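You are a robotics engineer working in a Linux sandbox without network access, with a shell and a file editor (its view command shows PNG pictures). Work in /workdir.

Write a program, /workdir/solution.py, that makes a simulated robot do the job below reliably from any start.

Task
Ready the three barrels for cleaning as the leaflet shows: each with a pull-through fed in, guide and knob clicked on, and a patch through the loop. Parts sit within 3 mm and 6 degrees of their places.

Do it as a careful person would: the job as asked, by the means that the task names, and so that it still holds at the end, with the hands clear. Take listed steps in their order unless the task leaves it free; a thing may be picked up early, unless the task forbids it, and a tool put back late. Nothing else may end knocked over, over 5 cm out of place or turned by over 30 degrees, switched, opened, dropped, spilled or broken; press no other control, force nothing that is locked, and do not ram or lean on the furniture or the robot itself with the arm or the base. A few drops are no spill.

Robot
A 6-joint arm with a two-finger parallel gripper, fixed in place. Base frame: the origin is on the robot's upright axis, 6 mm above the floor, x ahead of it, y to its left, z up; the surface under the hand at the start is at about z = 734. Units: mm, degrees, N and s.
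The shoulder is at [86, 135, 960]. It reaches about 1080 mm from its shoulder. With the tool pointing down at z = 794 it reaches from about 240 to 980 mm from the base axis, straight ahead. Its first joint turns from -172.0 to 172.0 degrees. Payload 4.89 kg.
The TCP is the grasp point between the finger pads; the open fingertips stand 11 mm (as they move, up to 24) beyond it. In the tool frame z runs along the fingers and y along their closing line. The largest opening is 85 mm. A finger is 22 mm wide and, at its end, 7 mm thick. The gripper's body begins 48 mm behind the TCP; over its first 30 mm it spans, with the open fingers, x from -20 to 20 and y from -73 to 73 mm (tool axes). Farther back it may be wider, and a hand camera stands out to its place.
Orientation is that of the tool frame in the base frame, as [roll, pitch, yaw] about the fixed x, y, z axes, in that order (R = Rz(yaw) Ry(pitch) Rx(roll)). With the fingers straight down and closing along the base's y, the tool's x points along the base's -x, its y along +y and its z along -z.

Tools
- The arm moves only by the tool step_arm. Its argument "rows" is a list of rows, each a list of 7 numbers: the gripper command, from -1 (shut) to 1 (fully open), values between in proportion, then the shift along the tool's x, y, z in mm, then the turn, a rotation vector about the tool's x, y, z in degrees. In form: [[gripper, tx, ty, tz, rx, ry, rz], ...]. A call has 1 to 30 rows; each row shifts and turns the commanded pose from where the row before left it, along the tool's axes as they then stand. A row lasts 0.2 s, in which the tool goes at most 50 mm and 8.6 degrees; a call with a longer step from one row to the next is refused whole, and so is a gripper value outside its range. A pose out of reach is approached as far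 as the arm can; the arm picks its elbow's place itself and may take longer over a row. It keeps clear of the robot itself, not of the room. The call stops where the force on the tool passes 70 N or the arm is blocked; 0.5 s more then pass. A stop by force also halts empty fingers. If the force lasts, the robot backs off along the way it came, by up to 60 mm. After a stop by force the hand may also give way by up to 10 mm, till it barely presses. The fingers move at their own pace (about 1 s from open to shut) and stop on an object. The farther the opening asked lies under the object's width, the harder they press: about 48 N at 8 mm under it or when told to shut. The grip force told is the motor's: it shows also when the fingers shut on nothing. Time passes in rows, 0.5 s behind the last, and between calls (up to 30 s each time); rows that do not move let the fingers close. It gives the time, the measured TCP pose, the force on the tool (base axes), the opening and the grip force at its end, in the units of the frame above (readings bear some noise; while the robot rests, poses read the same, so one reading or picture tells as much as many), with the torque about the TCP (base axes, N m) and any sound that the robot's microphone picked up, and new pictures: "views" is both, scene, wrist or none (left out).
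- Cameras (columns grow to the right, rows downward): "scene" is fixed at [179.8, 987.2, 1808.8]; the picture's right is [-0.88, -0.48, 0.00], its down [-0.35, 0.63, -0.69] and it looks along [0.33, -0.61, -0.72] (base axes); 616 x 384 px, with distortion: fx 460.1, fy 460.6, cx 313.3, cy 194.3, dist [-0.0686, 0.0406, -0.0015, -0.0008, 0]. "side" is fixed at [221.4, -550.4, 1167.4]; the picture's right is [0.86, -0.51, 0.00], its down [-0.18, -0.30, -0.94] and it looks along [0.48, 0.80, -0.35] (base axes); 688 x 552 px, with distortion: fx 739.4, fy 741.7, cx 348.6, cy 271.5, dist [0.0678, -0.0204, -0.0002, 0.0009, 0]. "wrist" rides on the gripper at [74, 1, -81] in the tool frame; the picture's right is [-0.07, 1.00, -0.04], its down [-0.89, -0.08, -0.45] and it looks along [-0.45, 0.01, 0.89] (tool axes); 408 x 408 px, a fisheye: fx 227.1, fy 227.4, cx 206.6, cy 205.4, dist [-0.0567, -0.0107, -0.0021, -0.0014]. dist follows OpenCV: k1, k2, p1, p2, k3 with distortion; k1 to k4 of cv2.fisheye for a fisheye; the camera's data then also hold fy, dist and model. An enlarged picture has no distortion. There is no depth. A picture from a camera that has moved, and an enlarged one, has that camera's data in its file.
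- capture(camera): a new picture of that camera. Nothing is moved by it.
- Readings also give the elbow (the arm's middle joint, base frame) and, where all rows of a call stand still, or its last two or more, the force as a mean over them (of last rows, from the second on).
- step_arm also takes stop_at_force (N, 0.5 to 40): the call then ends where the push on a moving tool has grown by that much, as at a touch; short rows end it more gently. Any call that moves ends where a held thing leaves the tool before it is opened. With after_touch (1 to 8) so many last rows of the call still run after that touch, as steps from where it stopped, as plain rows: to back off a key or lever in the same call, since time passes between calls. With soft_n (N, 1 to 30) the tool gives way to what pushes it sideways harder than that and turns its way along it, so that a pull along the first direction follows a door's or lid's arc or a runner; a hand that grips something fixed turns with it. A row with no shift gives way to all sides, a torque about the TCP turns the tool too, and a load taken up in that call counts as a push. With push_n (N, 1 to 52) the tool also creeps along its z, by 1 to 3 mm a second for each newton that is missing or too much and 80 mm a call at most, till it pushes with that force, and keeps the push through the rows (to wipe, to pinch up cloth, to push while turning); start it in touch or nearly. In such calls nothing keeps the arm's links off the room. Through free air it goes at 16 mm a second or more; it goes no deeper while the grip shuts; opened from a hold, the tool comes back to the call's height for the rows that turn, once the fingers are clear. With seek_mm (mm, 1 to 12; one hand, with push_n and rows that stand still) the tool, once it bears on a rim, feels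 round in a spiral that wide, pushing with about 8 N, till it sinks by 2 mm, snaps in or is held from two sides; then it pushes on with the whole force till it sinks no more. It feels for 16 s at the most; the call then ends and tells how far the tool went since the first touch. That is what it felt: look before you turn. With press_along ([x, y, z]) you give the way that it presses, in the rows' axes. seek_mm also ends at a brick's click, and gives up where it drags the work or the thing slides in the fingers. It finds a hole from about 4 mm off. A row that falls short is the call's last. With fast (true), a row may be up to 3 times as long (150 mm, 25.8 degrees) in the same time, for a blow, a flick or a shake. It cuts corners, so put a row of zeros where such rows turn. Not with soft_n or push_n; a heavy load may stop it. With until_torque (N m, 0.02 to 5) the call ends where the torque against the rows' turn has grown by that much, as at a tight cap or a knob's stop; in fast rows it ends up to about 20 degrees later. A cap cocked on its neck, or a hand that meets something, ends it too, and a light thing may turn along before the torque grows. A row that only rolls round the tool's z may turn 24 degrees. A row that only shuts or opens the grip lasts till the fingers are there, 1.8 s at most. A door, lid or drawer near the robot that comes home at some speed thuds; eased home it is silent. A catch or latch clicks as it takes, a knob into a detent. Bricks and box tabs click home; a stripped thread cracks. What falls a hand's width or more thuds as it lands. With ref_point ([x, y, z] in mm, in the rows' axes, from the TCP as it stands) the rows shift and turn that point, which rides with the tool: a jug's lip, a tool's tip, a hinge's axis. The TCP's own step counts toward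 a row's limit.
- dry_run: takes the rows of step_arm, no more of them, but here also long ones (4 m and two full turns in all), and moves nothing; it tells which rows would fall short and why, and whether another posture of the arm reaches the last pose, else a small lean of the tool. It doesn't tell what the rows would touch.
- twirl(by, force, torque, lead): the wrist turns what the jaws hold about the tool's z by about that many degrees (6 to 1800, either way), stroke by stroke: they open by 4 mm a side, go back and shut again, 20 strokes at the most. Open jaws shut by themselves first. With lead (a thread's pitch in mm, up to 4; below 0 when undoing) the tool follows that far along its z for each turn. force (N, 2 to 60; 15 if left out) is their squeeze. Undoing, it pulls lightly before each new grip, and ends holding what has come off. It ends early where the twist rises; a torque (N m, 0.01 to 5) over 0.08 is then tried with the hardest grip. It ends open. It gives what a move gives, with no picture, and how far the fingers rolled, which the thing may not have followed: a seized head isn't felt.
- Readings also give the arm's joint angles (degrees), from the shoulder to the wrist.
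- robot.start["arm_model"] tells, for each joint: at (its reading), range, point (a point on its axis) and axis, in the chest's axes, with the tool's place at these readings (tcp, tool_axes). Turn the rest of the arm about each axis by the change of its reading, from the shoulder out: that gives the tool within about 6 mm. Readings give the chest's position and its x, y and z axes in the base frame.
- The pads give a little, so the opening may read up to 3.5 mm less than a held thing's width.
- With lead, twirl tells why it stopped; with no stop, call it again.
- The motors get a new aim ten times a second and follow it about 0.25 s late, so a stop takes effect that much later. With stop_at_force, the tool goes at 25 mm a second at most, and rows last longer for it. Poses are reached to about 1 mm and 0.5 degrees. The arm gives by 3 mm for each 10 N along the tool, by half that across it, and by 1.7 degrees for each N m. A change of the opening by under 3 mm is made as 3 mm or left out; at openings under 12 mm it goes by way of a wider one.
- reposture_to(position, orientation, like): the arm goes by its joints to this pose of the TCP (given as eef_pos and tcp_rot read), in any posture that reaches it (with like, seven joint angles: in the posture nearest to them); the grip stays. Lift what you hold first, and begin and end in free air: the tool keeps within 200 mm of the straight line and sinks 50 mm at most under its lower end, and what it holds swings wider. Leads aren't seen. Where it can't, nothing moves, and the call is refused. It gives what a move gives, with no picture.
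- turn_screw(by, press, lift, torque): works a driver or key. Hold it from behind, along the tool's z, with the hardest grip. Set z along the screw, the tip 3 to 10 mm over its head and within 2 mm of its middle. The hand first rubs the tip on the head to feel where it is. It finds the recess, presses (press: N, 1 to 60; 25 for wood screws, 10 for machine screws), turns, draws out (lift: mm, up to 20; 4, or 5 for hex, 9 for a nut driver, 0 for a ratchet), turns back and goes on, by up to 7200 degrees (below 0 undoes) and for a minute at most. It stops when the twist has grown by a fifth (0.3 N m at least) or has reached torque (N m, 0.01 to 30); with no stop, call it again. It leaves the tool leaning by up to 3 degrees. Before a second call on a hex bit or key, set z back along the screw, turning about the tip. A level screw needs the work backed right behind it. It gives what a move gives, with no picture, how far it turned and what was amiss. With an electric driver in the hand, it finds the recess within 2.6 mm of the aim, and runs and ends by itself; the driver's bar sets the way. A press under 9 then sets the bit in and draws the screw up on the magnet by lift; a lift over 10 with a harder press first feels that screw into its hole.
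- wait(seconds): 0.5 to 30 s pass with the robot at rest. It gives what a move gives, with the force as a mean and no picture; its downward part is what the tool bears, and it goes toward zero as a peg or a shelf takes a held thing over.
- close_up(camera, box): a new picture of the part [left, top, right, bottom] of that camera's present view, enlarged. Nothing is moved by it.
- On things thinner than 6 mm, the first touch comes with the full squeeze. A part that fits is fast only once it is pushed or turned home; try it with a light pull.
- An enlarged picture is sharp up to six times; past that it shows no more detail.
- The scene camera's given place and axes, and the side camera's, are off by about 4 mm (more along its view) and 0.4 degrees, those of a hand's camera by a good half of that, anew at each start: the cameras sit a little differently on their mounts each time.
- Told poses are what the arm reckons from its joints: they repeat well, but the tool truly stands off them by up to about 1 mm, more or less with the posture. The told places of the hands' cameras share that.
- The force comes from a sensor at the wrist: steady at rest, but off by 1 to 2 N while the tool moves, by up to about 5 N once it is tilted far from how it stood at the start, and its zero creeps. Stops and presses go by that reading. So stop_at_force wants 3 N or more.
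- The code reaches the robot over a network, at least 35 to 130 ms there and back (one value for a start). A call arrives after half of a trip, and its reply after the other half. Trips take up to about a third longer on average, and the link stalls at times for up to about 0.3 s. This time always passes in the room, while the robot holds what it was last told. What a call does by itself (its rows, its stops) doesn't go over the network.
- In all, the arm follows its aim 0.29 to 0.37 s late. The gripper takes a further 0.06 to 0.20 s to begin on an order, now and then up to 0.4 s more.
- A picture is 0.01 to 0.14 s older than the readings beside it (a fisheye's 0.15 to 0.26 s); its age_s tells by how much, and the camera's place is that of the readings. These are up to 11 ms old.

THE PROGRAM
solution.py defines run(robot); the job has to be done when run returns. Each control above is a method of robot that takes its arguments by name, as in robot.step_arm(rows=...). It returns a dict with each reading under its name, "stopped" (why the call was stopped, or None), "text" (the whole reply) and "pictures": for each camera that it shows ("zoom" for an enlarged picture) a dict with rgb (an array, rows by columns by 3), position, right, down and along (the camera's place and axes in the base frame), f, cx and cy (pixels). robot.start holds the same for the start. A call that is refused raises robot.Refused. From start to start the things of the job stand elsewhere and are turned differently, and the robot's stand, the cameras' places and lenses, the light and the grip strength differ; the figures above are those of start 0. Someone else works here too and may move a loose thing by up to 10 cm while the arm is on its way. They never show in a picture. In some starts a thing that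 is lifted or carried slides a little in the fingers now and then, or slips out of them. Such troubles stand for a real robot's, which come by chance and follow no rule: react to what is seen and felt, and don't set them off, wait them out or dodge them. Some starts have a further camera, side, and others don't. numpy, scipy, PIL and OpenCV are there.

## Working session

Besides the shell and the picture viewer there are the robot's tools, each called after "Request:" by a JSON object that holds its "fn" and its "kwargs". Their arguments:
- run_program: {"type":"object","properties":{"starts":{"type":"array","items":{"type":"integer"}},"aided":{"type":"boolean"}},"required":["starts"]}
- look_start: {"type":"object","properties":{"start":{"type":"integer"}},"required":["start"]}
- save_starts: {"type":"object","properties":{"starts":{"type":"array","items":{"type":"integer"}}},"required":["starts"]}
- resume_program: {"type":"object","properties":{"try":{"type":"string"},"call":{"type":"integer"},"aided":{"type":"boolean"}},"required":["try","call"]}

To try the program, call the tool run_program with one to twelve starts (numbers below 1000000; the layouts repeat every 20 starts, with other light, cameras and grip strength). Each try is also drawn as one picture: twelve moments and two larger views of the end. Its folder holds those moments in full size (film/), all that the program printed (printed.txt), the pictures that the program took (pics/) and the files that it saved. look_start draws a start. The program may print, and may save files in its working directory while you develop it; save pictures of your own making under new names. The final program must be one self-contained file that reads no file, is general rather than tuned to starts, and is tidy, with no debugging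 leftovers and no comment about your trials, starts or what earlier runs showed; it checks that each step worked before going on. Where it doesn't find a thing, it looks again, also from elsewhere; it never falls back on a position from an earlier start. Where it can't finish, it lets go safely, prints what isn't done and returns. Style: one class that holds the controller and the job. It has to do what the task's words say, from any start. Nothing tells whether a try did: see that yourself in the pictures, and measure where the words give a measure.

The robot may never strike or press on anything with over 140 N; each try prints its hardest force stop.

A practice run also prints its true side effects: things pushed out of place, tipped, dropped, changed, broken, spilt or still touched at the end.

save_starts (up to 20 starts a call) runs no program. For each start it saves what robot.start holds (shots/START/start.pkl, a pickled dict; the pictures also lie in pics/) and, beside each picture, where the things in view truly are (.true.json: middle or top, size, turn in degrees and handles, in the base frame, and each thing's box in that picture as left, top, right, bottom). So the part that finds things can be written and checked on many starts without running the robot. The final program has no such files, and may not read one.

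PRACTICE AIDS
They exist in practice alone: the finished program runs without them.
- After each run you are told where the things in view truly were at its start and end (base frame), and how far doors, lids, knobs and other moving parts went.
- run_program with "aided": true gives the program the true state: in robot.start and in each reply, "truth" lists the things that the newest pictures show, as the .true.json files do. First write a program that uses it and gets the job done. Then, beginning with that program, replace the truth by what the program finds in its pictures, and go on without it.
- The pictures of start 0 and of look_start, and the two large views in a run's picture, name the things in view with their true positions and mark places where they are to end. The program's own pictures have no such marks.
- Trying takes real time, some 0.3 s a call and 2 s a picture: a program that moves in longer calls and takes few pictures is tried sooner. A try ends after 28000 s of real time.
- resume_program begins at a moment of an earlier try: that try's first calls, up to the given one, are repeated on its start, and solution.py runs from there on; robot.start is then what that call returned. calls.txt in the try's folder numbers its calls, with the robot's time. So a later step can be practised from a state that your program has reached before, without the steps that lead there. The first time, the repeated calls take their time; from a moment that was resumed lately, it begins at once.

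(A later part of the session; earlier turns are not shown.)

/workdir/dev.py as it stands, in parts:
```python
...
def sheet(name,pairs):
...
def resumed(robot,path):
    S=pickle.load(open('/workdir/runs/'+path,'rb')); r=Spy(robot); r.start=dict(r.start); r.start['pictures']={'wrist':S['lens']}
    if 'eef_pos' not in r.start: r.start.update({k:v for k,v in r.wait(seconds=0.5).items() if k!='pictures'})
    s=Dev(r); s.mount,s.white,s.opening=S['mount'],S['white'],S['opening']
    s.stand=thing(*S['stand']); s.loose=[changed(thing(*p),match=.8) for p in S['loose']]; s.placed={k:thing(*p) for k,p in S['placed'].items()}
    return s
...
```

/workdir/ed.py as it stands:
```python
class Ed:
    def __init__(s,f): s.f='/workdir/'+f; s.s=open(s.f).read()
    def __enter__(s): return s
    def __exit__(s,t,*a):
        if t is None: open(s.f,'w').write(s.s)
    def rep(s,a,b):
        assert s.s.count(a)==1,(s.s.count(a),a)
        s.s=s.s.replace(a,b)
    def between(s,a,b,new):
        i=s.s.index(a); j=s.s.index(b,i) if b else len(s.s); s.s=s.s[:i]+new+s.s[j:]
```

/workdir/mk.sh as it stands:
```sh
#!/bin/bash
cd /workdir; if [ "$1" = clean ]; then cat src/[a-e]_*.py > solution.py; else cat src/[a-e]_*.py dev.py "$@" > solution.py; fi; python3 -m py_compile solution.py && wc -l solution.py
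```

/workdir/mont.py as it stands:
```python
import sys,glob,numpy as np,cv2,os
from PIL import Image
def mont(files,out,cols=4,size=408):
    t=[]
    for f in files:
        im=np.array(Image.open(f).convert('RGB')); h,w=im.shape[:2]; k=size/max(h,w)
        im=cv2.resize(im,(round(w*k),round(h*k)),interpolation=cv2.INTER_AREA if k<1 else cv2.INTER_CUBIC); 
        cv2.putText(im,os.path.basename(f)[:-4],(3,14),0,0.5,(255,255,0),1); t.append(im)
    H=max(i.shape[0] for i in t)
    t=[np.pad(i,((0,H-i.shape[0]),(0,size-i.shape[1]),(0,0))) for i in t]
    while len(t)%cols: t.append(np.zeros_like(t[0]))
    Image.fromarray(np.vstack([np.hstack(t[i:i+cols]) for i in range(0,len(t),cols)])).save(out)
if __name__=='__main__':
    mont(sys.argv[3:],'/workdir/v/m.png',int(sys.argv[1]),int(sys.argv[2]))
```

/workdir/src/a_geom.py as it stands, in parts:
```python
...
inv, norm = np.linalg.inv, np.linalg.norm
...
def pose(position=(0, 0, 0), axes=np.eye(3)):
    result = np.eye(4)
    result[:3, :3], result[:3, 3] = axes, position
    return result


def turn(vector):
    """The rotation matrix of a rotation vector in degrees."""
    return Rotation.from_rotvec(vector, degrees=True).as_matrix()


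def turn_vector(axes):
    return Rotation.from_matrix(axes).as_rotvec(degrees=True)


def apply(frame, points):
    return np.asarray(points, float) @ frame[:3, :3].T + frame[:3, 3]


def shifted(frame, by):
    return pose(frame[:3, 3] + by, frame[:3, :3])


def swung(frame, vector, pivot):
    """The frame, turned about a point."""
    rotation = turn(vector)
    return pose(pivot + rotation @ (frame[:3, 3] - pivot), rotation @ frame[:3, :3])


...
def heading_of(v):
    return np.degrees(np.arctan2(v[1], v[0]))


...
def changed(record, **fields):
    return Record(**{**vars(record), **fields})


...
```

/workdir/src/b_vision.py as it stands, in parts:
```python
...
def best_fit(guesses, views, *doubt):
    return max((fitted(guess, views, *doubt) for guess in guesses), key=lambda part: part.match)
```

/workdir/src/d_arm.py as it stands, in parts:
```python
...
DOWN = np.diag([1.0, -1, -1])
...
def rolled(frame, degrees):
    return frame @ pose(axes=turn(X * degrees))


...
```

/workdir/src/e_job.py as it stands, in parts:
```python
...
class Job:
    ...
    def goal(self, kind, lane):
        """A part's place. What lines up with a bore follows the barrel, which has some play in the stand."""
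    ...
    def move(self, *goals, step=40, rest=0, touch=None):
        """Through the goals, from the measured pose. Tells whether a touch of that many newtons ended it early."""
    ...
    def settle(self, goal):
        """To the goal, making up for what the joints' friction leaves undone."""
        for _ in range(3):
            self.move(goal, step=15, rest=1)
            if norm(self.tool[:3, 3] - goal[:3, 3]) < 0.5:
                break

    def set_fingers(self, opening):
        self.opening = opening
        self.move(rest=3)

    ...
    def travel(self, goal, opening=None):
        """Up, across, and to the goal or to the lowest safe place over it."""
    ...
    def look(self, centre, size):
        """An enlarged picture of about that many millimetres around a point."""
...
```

Request:
{"fn": "resume_program", "kwargs": {"try": "020_start3", "call": 426, "aided": true}}

```text
start 3: the program ran to its end; ended at 705 s after 73 calls; force stops 0; side effects: the hand isn't clear of pt stand; picture: runs/028_start3/film.png
truly, at the start (base frame, mm): cleaning stand middle [792.0, 230.0, 766.0], turned -79.0 degrees; pistol barrel middle [688.0, 510.0, 764.0], turned -76.0 degrees; pull-through middle [606.0, 156.0, 765.0], turned 2.0 degrees; rolled patch middle [697.0, -60.0, 775.0], turned 39.0 degrees; pistol barrel middle [735.0, 522.0, 764.0], turned -76.0 degrees; pull-through middle [635.0, 157.0, 765.0], turned 2.0 degrees; rolled patch middle [698.0, -84.0, 775.0], turned 176.0 degrees; pistol barrel middle [783.0, 533.0, 764.0], turned -76.0 degrees; pull-through middle [663.0, 158.0, 765.0], turned 2.0 degrees; rolled patch middle [695.0, -141.0, 775.0], turned -44.0 degrees; bore guide middle [813.0, -119.0, 761.0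], turned 83.0 degrees; pull knob middle [611.0, 551.0, 762.0], turned -177.0 degrees; bore guide middle [866.0, -105.0, 760.0], turned -81.0 degrees; pull knob middle [614.0, 488.0, 762.0], turned -177.0 degrees; bore guide middle [920.0, -97.0, 760.0], turned -81.0 degrees; pull knob middle [617.0, 426.0, 762.0], turned -177.0 degrees
truly, at the end (base frame, mm): cleaning stand middle [792.0, 230.0, 766.0], turned -79.0 degrees; pistol barrel middle [837.0, 256.0, 780.0], turned -79.0 degrees; pull-through middle [841.0, 234.0, 784.0], turned 11.0 degrees; rolled patch middle [697.0, -60.0, 775.0], turned 39.0 degrees; pistol barrel middle [789.0, 246.0, 780.0], turned -78.0 degrees; pull-through middle [794.0, 223.0, 784.0], turned 12.0 degrees; rolled patch middle [698.0, -84.0, 775.0], turned 176.0 degrees; pistol barrel middle [741.0, 237.0, 780.0], turned -79.0 degrees; pull-through middle [746.0, 214.0, 784.0], turned 11.0 degrees; rolled patch middle [695.0, -141.0, 775.0], turned -44.0 degrees; bore guide middle [855.0, 163.0, 786.0], turned -22.0 degrees; pull knob middle [611.0, 551.0, 762.0], turned -177.0 degrees; bore guide middle [808.0, 153.0, 786.0], turned -36.0 degrees; pull knob middle [614.0, 488.0, 762.0], turned -177.0 degrees; bore guide middle [760.0, 144.0, 786.0], turned -146.0 degrees; pull knob middle [813.0, 377.0, 783.0], turned 69.0 degrees
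{'name': 'pull-through', 'centre': [841.0, 233.0, 784.0], 'size': [4.0, 20.0, 287.0], 'yaw': 11.0, 'tilt': 90, 'foot_top_z': [773.0, 794.0]} [(90, 21.0), (90, 21.0), (90, 21.0)]
grip 4.0 [(90, 21.0), (90, 21.0), (90, 21.0)]
free [(90, 21.0), (90, 21.0), (90, 21.0)]
8 [(90, 20.0), (90, 21.0), (90, 21.0)] [(90, 21.0), (90, 21.0), (90, 21.0)]
-8 [(90, 21.0), (90, 21.0), (90, 21.0)] [(90, 21.0), (90, 21.0), (90, 21.0)]
-8 [(90, 21.0), (90, 21.0), (90, 21.0)] [(90, 21.0), (90, 21.0), (90, 21.0)]
-8 [(90, 20.0), (90, 21.0), (90, 21.0)] [(90, 21.0), (90, 21.0), (90, 21.0)]
grip 4.0 [(90, 21.0), (90, 20.0), (90, 21.0)]
free [(90, 21.0), (90, 21.0), (90, 21.0)]
8 [(90, 21.0), (90, 20.0), (90, 21.0)] [(90, 21.0), (90, 21.0), (90, 21.0)]
-8 [(90, 21.0), (90, 21.0), (90, 21.0)] [(90, 21.0), (90, 21.0), (90, 21.0)]
-8 [(90, 21.0), (90, 20.0), (90, 21.0)] [(90, 21.0), (90, 21.0), (90, 21.0)]
-8 [(90, 21.0), (90, 21.0), (90, 21.0)] [(90, 21.0), (90, 21.0), (90, 21.0)]
calls 73 pics 2 real 71 cpu 1
```

```bash
cd /workdir && python3 mont.py 2 700 runs/028_start3/a?.png
```

```text
(no output)
```

View /workdir/v/m.png

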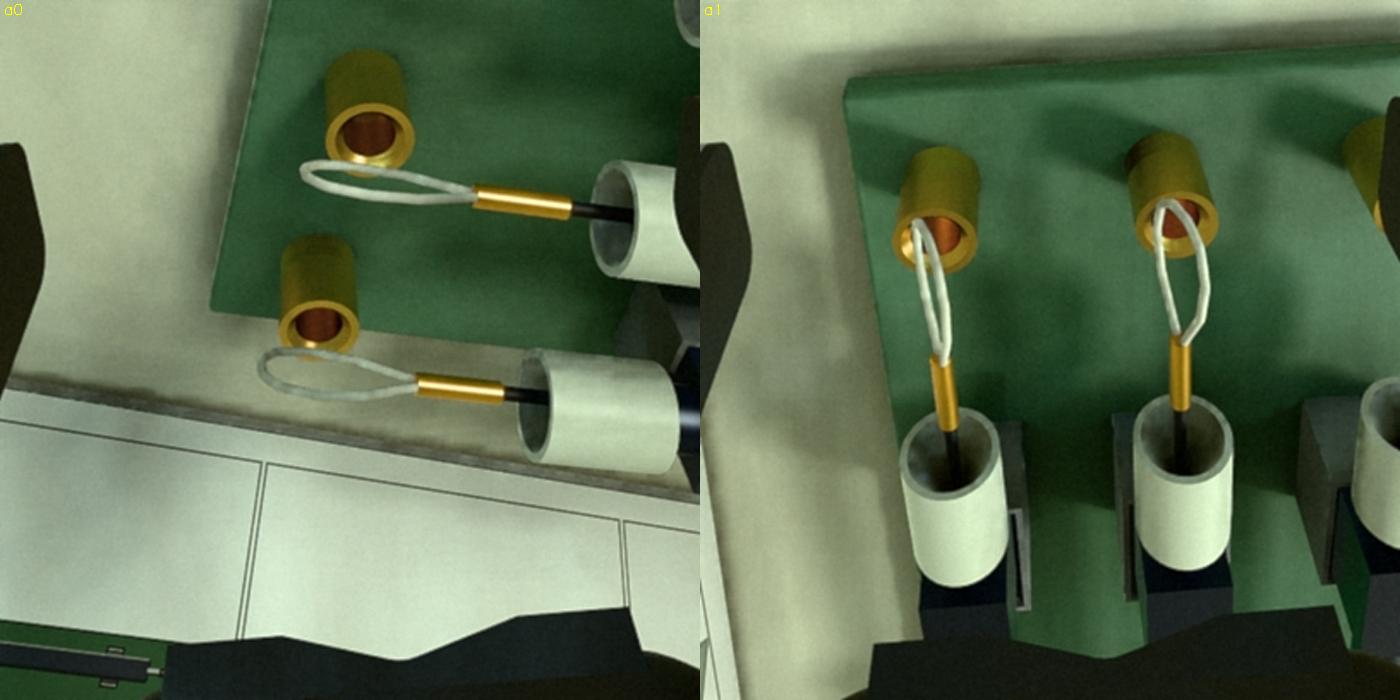

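```bash
cd /workdir && python3 - <<'E'
import json,glob
for d in sorted(glob.glob('shots/*')):
    T=json.load(open(d+'/pics/000_scene.true.json'))['things']
    print(d[6:],[int(t['foot_top_z'][1]-t['foot_top_z'][0]) for t in T if t['name']=='pull-through'],end='; ')
E
cat > x.py <<'E'
def main(robot):
    s=resumed(robot,'020_start3/state426.pkl'); R=s.stand.pose[:3,:3]; ax=R[:,0]; yaw=heading_of(ax)
    def ext(i):
        s.robot.capture(camera='scene'); return [int(t['foot_top_z'][1]-t['foot_top_z'][0]) for t in DEV.truth if t['name']=='pull-through'][i]
    for i,lane in enumerate((52.9,0)):
        g=s.goal('pull-through',lane); c=apply(g,X*127.5*s.scale)
        tool=pose(c+Z*17,turn(Z*(yaw))@DOWN)
        def roll():
            v=s.look(apply(g,X*155*s.scale),50)
            p=best_fit([changed(s.placed['pull-through',lane],pose=rolled(g,a)) for a in range(-75,90,30)],[v],(2,0.7,0.3),(12,0,0),0,0.02)
            sheet('rod',[(p,v)]); d=inv(g)@p.pose
            return '%.0f y%.1f m%.2f'%(turn_vector(d[:3,:3])[0],d[1,3],p.match)
        s.travel(tool,13); s.move(tool,step=10); s.settle(tool); print('lane',lane,roll())
        for a,b in ((0,35),(0,22),(0,22),(22,0),(0,15),(0,30)):
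            s.settle(swung(tool,ax*a,c)); s.set_fingers(0); s.settle(swung(tool,ax*b,c)); r=ext(i),roll(); s.set_fingers(13); print(a,b,'held',*r,'free',ext(i),roll())
E
./mk.sh x.py
```

```text
0 [12, 12, 12]; 1 [12, 12, 12]; 10 [11, 11, 11]; 100008 [12, 12, 12]; 11 [12, 12, 12]; 12 [11, 11, 11]; 13 [13, 13, 13]; 14 [13, 13, 13]; 15 [11, 11, 11]; 16 [13, 13, 13]; 17 [13, 13, 13]; 18 [11, 11, 11]; 19 [12, 12, 12]; 2 [13, 13, 13]; 20 [12, 12, 12]; 28 [12, 12, 12]; 3 [12, 12, 12]; 4 [12, 12, 12]; 40 [12, 12, 12]; 48 [12, 12, 12]; 5 [13, 13, 13]; 6 [13, 13, 13]; 7 [12, 12, 12]; 8 [12, 12, 12]; 9 [12, 12, 12]; 1140 solution.py
```

Request:
{"fn": "resume_program", "kwargs": {"try": "020_start3", "call": 426, "aided": true}}

```text
start 3: the program ran to its end; ended at 748 s after 127 calls; force stops 0; side effects: the hand isn't clear of pt stand; picture: runs/029_start3/film.png
truly, at the start (base frame, mm): cleaning stand middle [792.0, 230.0, 766.0], turned -79.0 degrees; pistol barrel middle [688.0, 510.0, 764.0], turned -76.0 degrees; pull-through middle [606.0, 156.0, 765.0], turned 2.0 degrees; rolled patch middle [697.0, -60.0, 775.0], turned 39.0 degrees; pistol barrel middle [735.0, 522.0, 764.0], turned -76.0 degrees; pull-through middle [635.0, 157.0, 765.0], turned 2.0 degrees; rolled patch middle [698.0, -84.0, 775.0], turned 176.0 degrees; pistol barrel middle [783.0, 533.0, 764.0], turned -76.0 degrees; pull-through middle [663.0, 158.0, 765.0], turned 2.0 degrees; rolled patch middle [695.0, -141.0, 775.0], turned -44.0 degrees; bore guide middle [813.0, -119.0, 761.0], turned 83.0 degrees; pull knob middle [611.0, 551.0, 762.0], turned -177.0 degrees; bore guide middle [866.0, -105.0, 760.0], turned -81.0 degrees; pull knob middle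 [614.0, 488.0, 762.0], turned -177.0 degrees; bore guide middle [920.0, -97.0, 760.0], turned -81.0 degrees; pull knob middle [617.0, 426.0, 762.0], turned -177.0 degrees
truly, at the end (base frame, mm): cleaning stand middle [792.0, 230.0, 766.0], turned -79.0 degrees; pistol barrel middle [837.0, 256.0, 780.0], turned -79.0 degrees; pull-through middle [842.0, 231.0, 784.0], turned 12.0 degrees; rolled patch middle [697.0, -60.0, 775.0], turned 39.0 degrees; pistol barrel middle [789.0, 247.0, 780.0], turned -79.0 degrees; pull-through middle [795.0, 222.0, 784.0], turned -169.0 degrees; rolled patch middle [698.0, -84.0, 775.0], turned 176.0 degrees; pistol barrel middle [741.0, 237.0, 780.0], turned -79.0 degrees; pull-through middle [746.0, 214.0, 784.0], turned 11.0 degrees; rolled patch middle [695.0, -141.0, 775.0], turned -44.0 degrees; bore guide middle [856.0, 163.0, 786.0], turned -22.0 degrees; pull knob middle [611.0, 551.0, 762.0], turned -177.0 degrees; bore guide middle [808.0, 154.0, 786.0], turned -36.0 degrees; pull knob middle [614.0, 488.0, 762.0], turned -177.0 degrees; bore guide middle [760.0, 144.0, 786.0], turned -146.0 degrees; pull knob middle [814.0, 374.0, 783.0], turned -169.0 degrees
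lane 52.9 -68 y-0.3 m0.68
0 35 held 14 -40 y-0.7 m0.48 free 12 -22 y-0.2 m0.61
0 22 held 13 -24 y-0.4 m0.47 free 12 -22 y-0.5 m0.61
0 22 held 6 -3 y-0.7 m0.50 free 12 -23 y-0.4 m0.60
22 0 held 17 -44 y0.2 m0.49 free 20 -57 y0.3 m0.62
0 15 held 16 -42 y-0.1 m0.53 free 21 -67 y0.5 m0.69
0 30 held 17 -44 y0.5 m0.45 free 12 -22 y-0.7 m0.63
lane 0 -68 y0.2 m0.66
0 35 held 18 -32 y-0.2 m0.52 free 12 -22 y0.5 m0.61
0 22 held 9 -14 y0.3 m0.54 free 12 -21 y0.5 m0.62
0 22 held 6 1 y0.3 m0.51 free 6 -1 y-0.2 m0.61
22 0 held 12 -34 y0.3 m0.53 free 12 -22 y-0.2 m0.63
0 15 held 8 -8 y-0.4 m0.51 free 8 -8 y-0.4 m0.60
0 30 held 12 16 y-0.4 m0.50 free 12 26 y0.1 m0.62
calls 127 pics 26 real 159 cpu 10
```

```bash
cd /workdir && python3 - <<'E'
from ed import Ed
with Ed('x.py') as e:
    e.between("        s.travel(tool,13)",None,'''        s.travel(tool,13); s.move(tool,step=10); s.settle(tool); s.set_fingers(0); s.settle(swung(tool,ax*35,c)); s.set_fingers(13); s.move(tool); print('lane',lane,roll())
        s.move(shifted(tool,Z*30)); s.set_fingers(10)
        flat=pose(apply(g,X*160*s.scale)+Z*(24.2+0.8),tool[:3,:3])
        for dy,N in ((0,0.5),(0,1.5),(1,1),(-1,1),(2,1),(-2,1)):
            s.move(shifted(flat,Z*20)); s.settle(shifted(flat,Z*5)); s.move(rest=3); f0=s.force
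            s.move(shifted(flat,Z*1.5),step=1,rest=3)
            for _ in range(6):
                if (s.force-f0)[2]>N: break
                s.move(shifted(s.tool,-Z*0.6),rest=3)
            r='dz %.1f N %.1f'%(s.tool[2,3]-flat[2,3],(s.force-f0)[2]),ext(i)
            if dy: s.move(shifted(s.tool,R[:,1]*dy),step=0.5,rest=1)
            s.move(shifted(s.tool,Z*3),step=0.3); s.move(shifted(flat,Z*20)); s.move(shifted(tool,Z*25),rest=2)
            print(dy,*r,'free',ext(i),roll())
''')
E
./mk.sh x.py
```

```text
1150 solution.py
```

Request:
{"fn": "resume_program", "kwargs": {"try": "020_start3", "call": 426, "aided": true}}

```text
start 3: the program ran to its end; ended at 916 s after 226 calls; force stops 0; side effects: the hand isn't clear of pt guide1; picture: runs/030_start3/film.png
truly, at the start (base frame, mm): cleaning stand middle [792.0, 230.0, 766.0], turned -79.0 degrees; pistol barrel middle [688.0, 510.0, 764.0], turned -76.0 degrees; pull-through middle [606.0, 156.0, 765.0], turned 2.0 degrees; rolled patch middle [697.0, -60.0, 775.0], turned 39.0 degrees; pistol barrel middle [735.0, 522.0, 764.0], turned -76.0 degrees; pull-through middle [635.0, 157.0, 765.0], turned 2.0 degrees; rolled patch middle [698.0, -84.0, 775.0], turned 176.0 degrees; pistol barrel middle [783.0, 533.0, 764.0], turned -76.0 degrees; pull-through middle [663.0, 158.0, 765.0], turned 2.0 degrees; rolled patch middle [695.0, -141.0, 775.0], turned -44.0 degrees; bore guide middle [813.0, -119.0, 761.0], turned 83.0 degrees; pull knob middle [611.0, 551.0, 762.0], turned -177.0 degrees; bore guide middle [866.0, -105.0, 760.0], turned -81.0 degrees; pull knob middle [614.0, 488.0, 762.0], turned -177.0 degrees; bore guide middle [920.0, -97.0, 760.0], turned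 -81.0 degrees; pull knob middle [617.0, 426.0, 762.0], turned -177.0 degrees
truly, at the end (base frame, mm): cleaning stand middle [792.0, 230.0, 766.0], turned -79.0 degrees; pistol barrel middle [838.0, 255.0, 780.0], turned -79.0 degrees; pull-through middle [842.0, 233.0, 784.0], turned 11.0 degrees; rolled patch middle [697.0, -60.0, 775.0], turned 39.0 degrees; pistol barrel middle [790.0, 247.0, 780.0], turned -79.0 degrees; pull-through middle [794.0, 223.0, 784.0], turned 93.0 degrees; rolled patch middle [698.0, -84.0, 775.0], turned 176.0 degrees; pistol barrel middle [741.0, 237.0, 780.0], turned -79.0 degrees; pull-through middle [746.0, 214.0, 784.0], turned 11.0 degrees; rolled patch middle [695.0, -141.0, 775.0], turned -44.0 degrees; bore guide middle [855.0, 162.0, 786.0], turned -22.0 degrees; pull knob middle [611.0, 551.0, 762.0], turned -177.0 degrees; bore guide middle [808.0, 154.0, 786.0], turned -36.0 degrees; pull knob middle [614.0, 488.0, 762.0], turned -177.0 degrees; bore guide middle [760.0, 144.0, 786.0], turned -146.0 degrees; pull knob middle [815.0, 376.0, 783.0], turned -169.0 degrees
lane 52.9 -23 y-0.4 m0.60
0 dz 1.0 N 0.6 7 free 12 -23 y-0.4 m0.53
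0 dz -1.1 N 1.8 8 free 6 -8 y-0.9 m0.54
1 dz -1.2 N 1.3 8 free 12 -22 y0.4 m0.56
-1 dz -0.9 N 1.1 8 free 12 21 y-1.0 m0.54
2 dz -1.4 N 1.6 8 free 12 -21 y1.0 m0.59
-2 dz -1.3 N 1.8 9 free 12 -30 y-0.1 m0.50
lane 0 -23 y-0.5 m0.62
0 dz -1.0 N 1.2 8 free 6 -3 y-0.6 m0.56
0 dz -1.3 N 1.8 9 free 6 -6 y-0.7 m0.55
1 dz -0.9 N 1.3 8 free 12 -24 y0.1 m0.59
-1 dz -1.0 N 1.6 9 free 12 -23 y-0.7 m0.55
2 dz -1.2 N 1.2 9 free 6 1 y0.4 m0.58
-2 dz -1.5 N 1.6 10 free 6 -8 y-1.3 m0.56
calls 226 pics 14 real 312 cpu 5
```

```bash
cd /workdir && cat > x.py <<'E'
def main(robot):
    s=resumed(robot,'020_start3/state426.pkl'); R=s.stand.pose[:3,:3]; ax=R[:,0]; yaw=heading_of(ax)
    lane=52.9; g=s.goal('pull-through',lane); c=apply(g,X*127.5*s.scale)
    tool=pose(c+Z*19,turn(Z*(yaw))@DOWN)
    def roll():
        v=s.look(apply(g,X*155*s.scale),50)
        p=best_fit([changed(s.placed['pull-through',lane],pose=rolled(g,a)) for a in range(-75,90,30)],[v],(2,0.7,0.3),(12,0,0),0,0.02)
        d=inv(g)@p.pose
        return turn_vector(d[:3,:3])[0],d[1,3]
    s.travel(tool,13); s.move(tool,step=10); s.settle(tool); out=[]
    for phi,dy,dz in [(0,0,0)]*2+[(p*sg,-d*sg,z) for z in (0,-0.8) for p,d in ((0,0),(3,0.5),(3,1),(3,1.6),(0,1),(-3,1)) for sg in (1,-1)]:
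        s.set_fingers(0); f0=s.force; a=0
        for _ in range(2):
            a=np.clip(a+phi-roll()[0],-35,35); s.settle(shifted(swung(tool,ax*a,c),R[:,1]*dy+Z*dz))
        s.move(rest=3); F=(s.force-f0)@R; h=roll(); s.set_fingers(13); s.settle(tool); r=roll()
        print('%d %.1f %.1f: F %.1f %.1f held %.0f %.1f free %.0f %.1f'%(phi,dy,dz,F[1],F[2],*h,*r))
E
./mk.sh x.py
```

```text
1141 solution.py
```

Request:
{"fn": "resume_program", "kwargs": {"try": "020_start3", "call": 426}}

```text
start 3: the program ran to its end; ended at 1022 s after 366 calls; force stops 0; side effects: the hand isn't clear of pt guide0; picture: runs/031_start3/film.png
truly, at the start (base frame, mm): cleaning stand middle [792.0, 230.0, 766.0], turned -79.0 degrees; pistol barrel middle [688.0, 510.0, 764.0], turned -76.0 degrees; pull-through middle [606.0, 156.0, 765.0], turned 2.0 degrees; rolled patch middle [697.0, -60.0, 775.0], turned 39.0 degrees; pistol barrel middle [735.0, 522.0, 764.0], turned -76.0 degrees; pull-through middle [635.0, 157.0, 765.0], turned 2.0 degrees; rolled patch middle [698.0, -84.0, 775.0], turned 176.0 degrees; pistol barrel middle [783.0, 533.0, 764.0], turned -76.0 degrees; pull-through middle [663.0, 158.0, 765.0], turned 2.0 degrees; rolled patch middle [695.0, -141.0, 775.0], turned -44.0 degrees; bore guide middle [813.0, -119.0, 761.0], turned 83.0 degrees; pull knob middle [611.0, 551.0, 762.0], turned -177.0 degrees; bore guide middle [866.0, -105.0, 760.0], turned -81.0 degrees; pull knob middle [614.0, 488.0, 762.0], turned -177.0 degrees; bore guide middle [920.0, -97.0, 760.0], turned -81.0 degrees; pull knob middle [617.0, 426.0, 762.0], turned -177.0 degrees
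truly, at the end (base frame, mm): cleaning stand middle [792.0, 230.0, 766.0], turned -79.0 degrees; pistol barrel middle [837.0, 256.0, 780.0], turned -78.0 degrees; pull-through middle [842.0, 232.0, 784.0], turned -169.0 degrees; rolled patch middle [697.0, -60.0, 775.0], turned 39.0 degrees; pistol barrel middle [789.0, 247.0, 780.0], turned -78.0 degrees; pull-through middle [794.0, 223.0, 784.0], turned 12.0 degrees; rolled patch middle [698.0, -84.0, 775.0], turned 176.0 degrees; pistol barrel middle [741.0, 237.0, 780.0], turned -79.0 degrees; pull-through middle [746.0, 214.0, 784.0], turned 11.0 degrees; rolled patch middle [695.0, -141.0, 775.0], turned -44.0 degrees; bore guide middle [856.0, 163.0, 786.0], turned -21.0 degrees; pull knob middle [611.0, 551.0, 762.0], turned -177.0 degrees; bore guide middle [808.0, 154.0, 786.0], turned -36.0 degrees; pull knob middle [614.0, 488.0, 762.0], turned -177.0 degrees; bore guide middle [760.0, 144.0, 786.0], turned -146.0 degrees; pull knob middle [812.0, 374.0, 783.0], turned -168.0 degrees
0 0.0 0.0: F 0.5 1.6 held -33 -0.3 free -22 -0.4
0 0.0 0.0: F 0.4 -0.1 held -6 0.1 free -22 0.2
0 0.0 0.0: F 0.4 2.3 held 0 -0.3 free -16 0.5
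0 0.0 0.0: F -0.0 -0.7 held 1 -0.3 free -9 0.2
3 -0.5 0.0: F -0.2 -0.3 held -2 -0.9 free -23 0.2
-3 0.5 0.0: F -0.1 -0.1 held -9 1.0 free -21 1.2
3 -1.0 0.0: F 0.1 2.1 held -10 -0.4 free -25 -0.6
-3 1.0 0.0: F 0.3 2.4 held -2 0.1 free -1 1.4
3 -1.6 0.0: F 1.7 2.2 held 7 -2.0 free -27 -1.4
-3 1.6 0.0: F -1.3 1.4 held -2 0.8 free 22 0.7
0 -1.0 0.0: F 4.2 2.7 held -12 -2.0 free -23 -1.6
0 1.0 0.0: F -0.0 0.8 held -3 0.6 free -22 0.8
-3 -1.0 0.0: F 0.4 1.7 held -58 0.2 free 13 -1.8
3 1.0 0.0: F 1.0 0.9 held 1 -0.6 free -3 -0.7
0 0.0 -0.8: F -0.4 5.7 held 21 -0.3 free 22 -0.1
0 0.0 -0.8: F 1.5 2.3 held -0 -1.4 free -24 -0.8
3 -0.5 -0.8: F -0.4 3.8 held 2 -0.1 free 20 -0.7
-3 0.5 -0.8: F 2.2 5.3 held -48 -0.5 free -10 -1.8
3 -1.0 -0.8: F 1.0 2.8 held 7 -1.2 free 15 -1.3
-3 1.0 -0.8: F 6.9 5.2 held -48 -1.5 free -30 -0.8
3 -1.6 -0.8: F 3.1 2.0 held 3 -2.0 free -30 -1.1
-3 1.6 -0.8: F -0.7 2.1 held 26 0.4 free 23 0.9
0 -1.0 -0.8: F 0.1 0.1 held 22 -0.8 free 20 -0.6
0 1.0 -0.8: F 2.7 1.7 held 14 -1.7 free -32 -0.7
-3 -1.0 -0.8: F 1.4 0.7 held -17 -0.4 free -24 -0.6
3 1.0 -0.8: F -1.0 4.5 held 13 0.8 free 23 0.8
calls 366 pics 104 real 576 cpu 30
```

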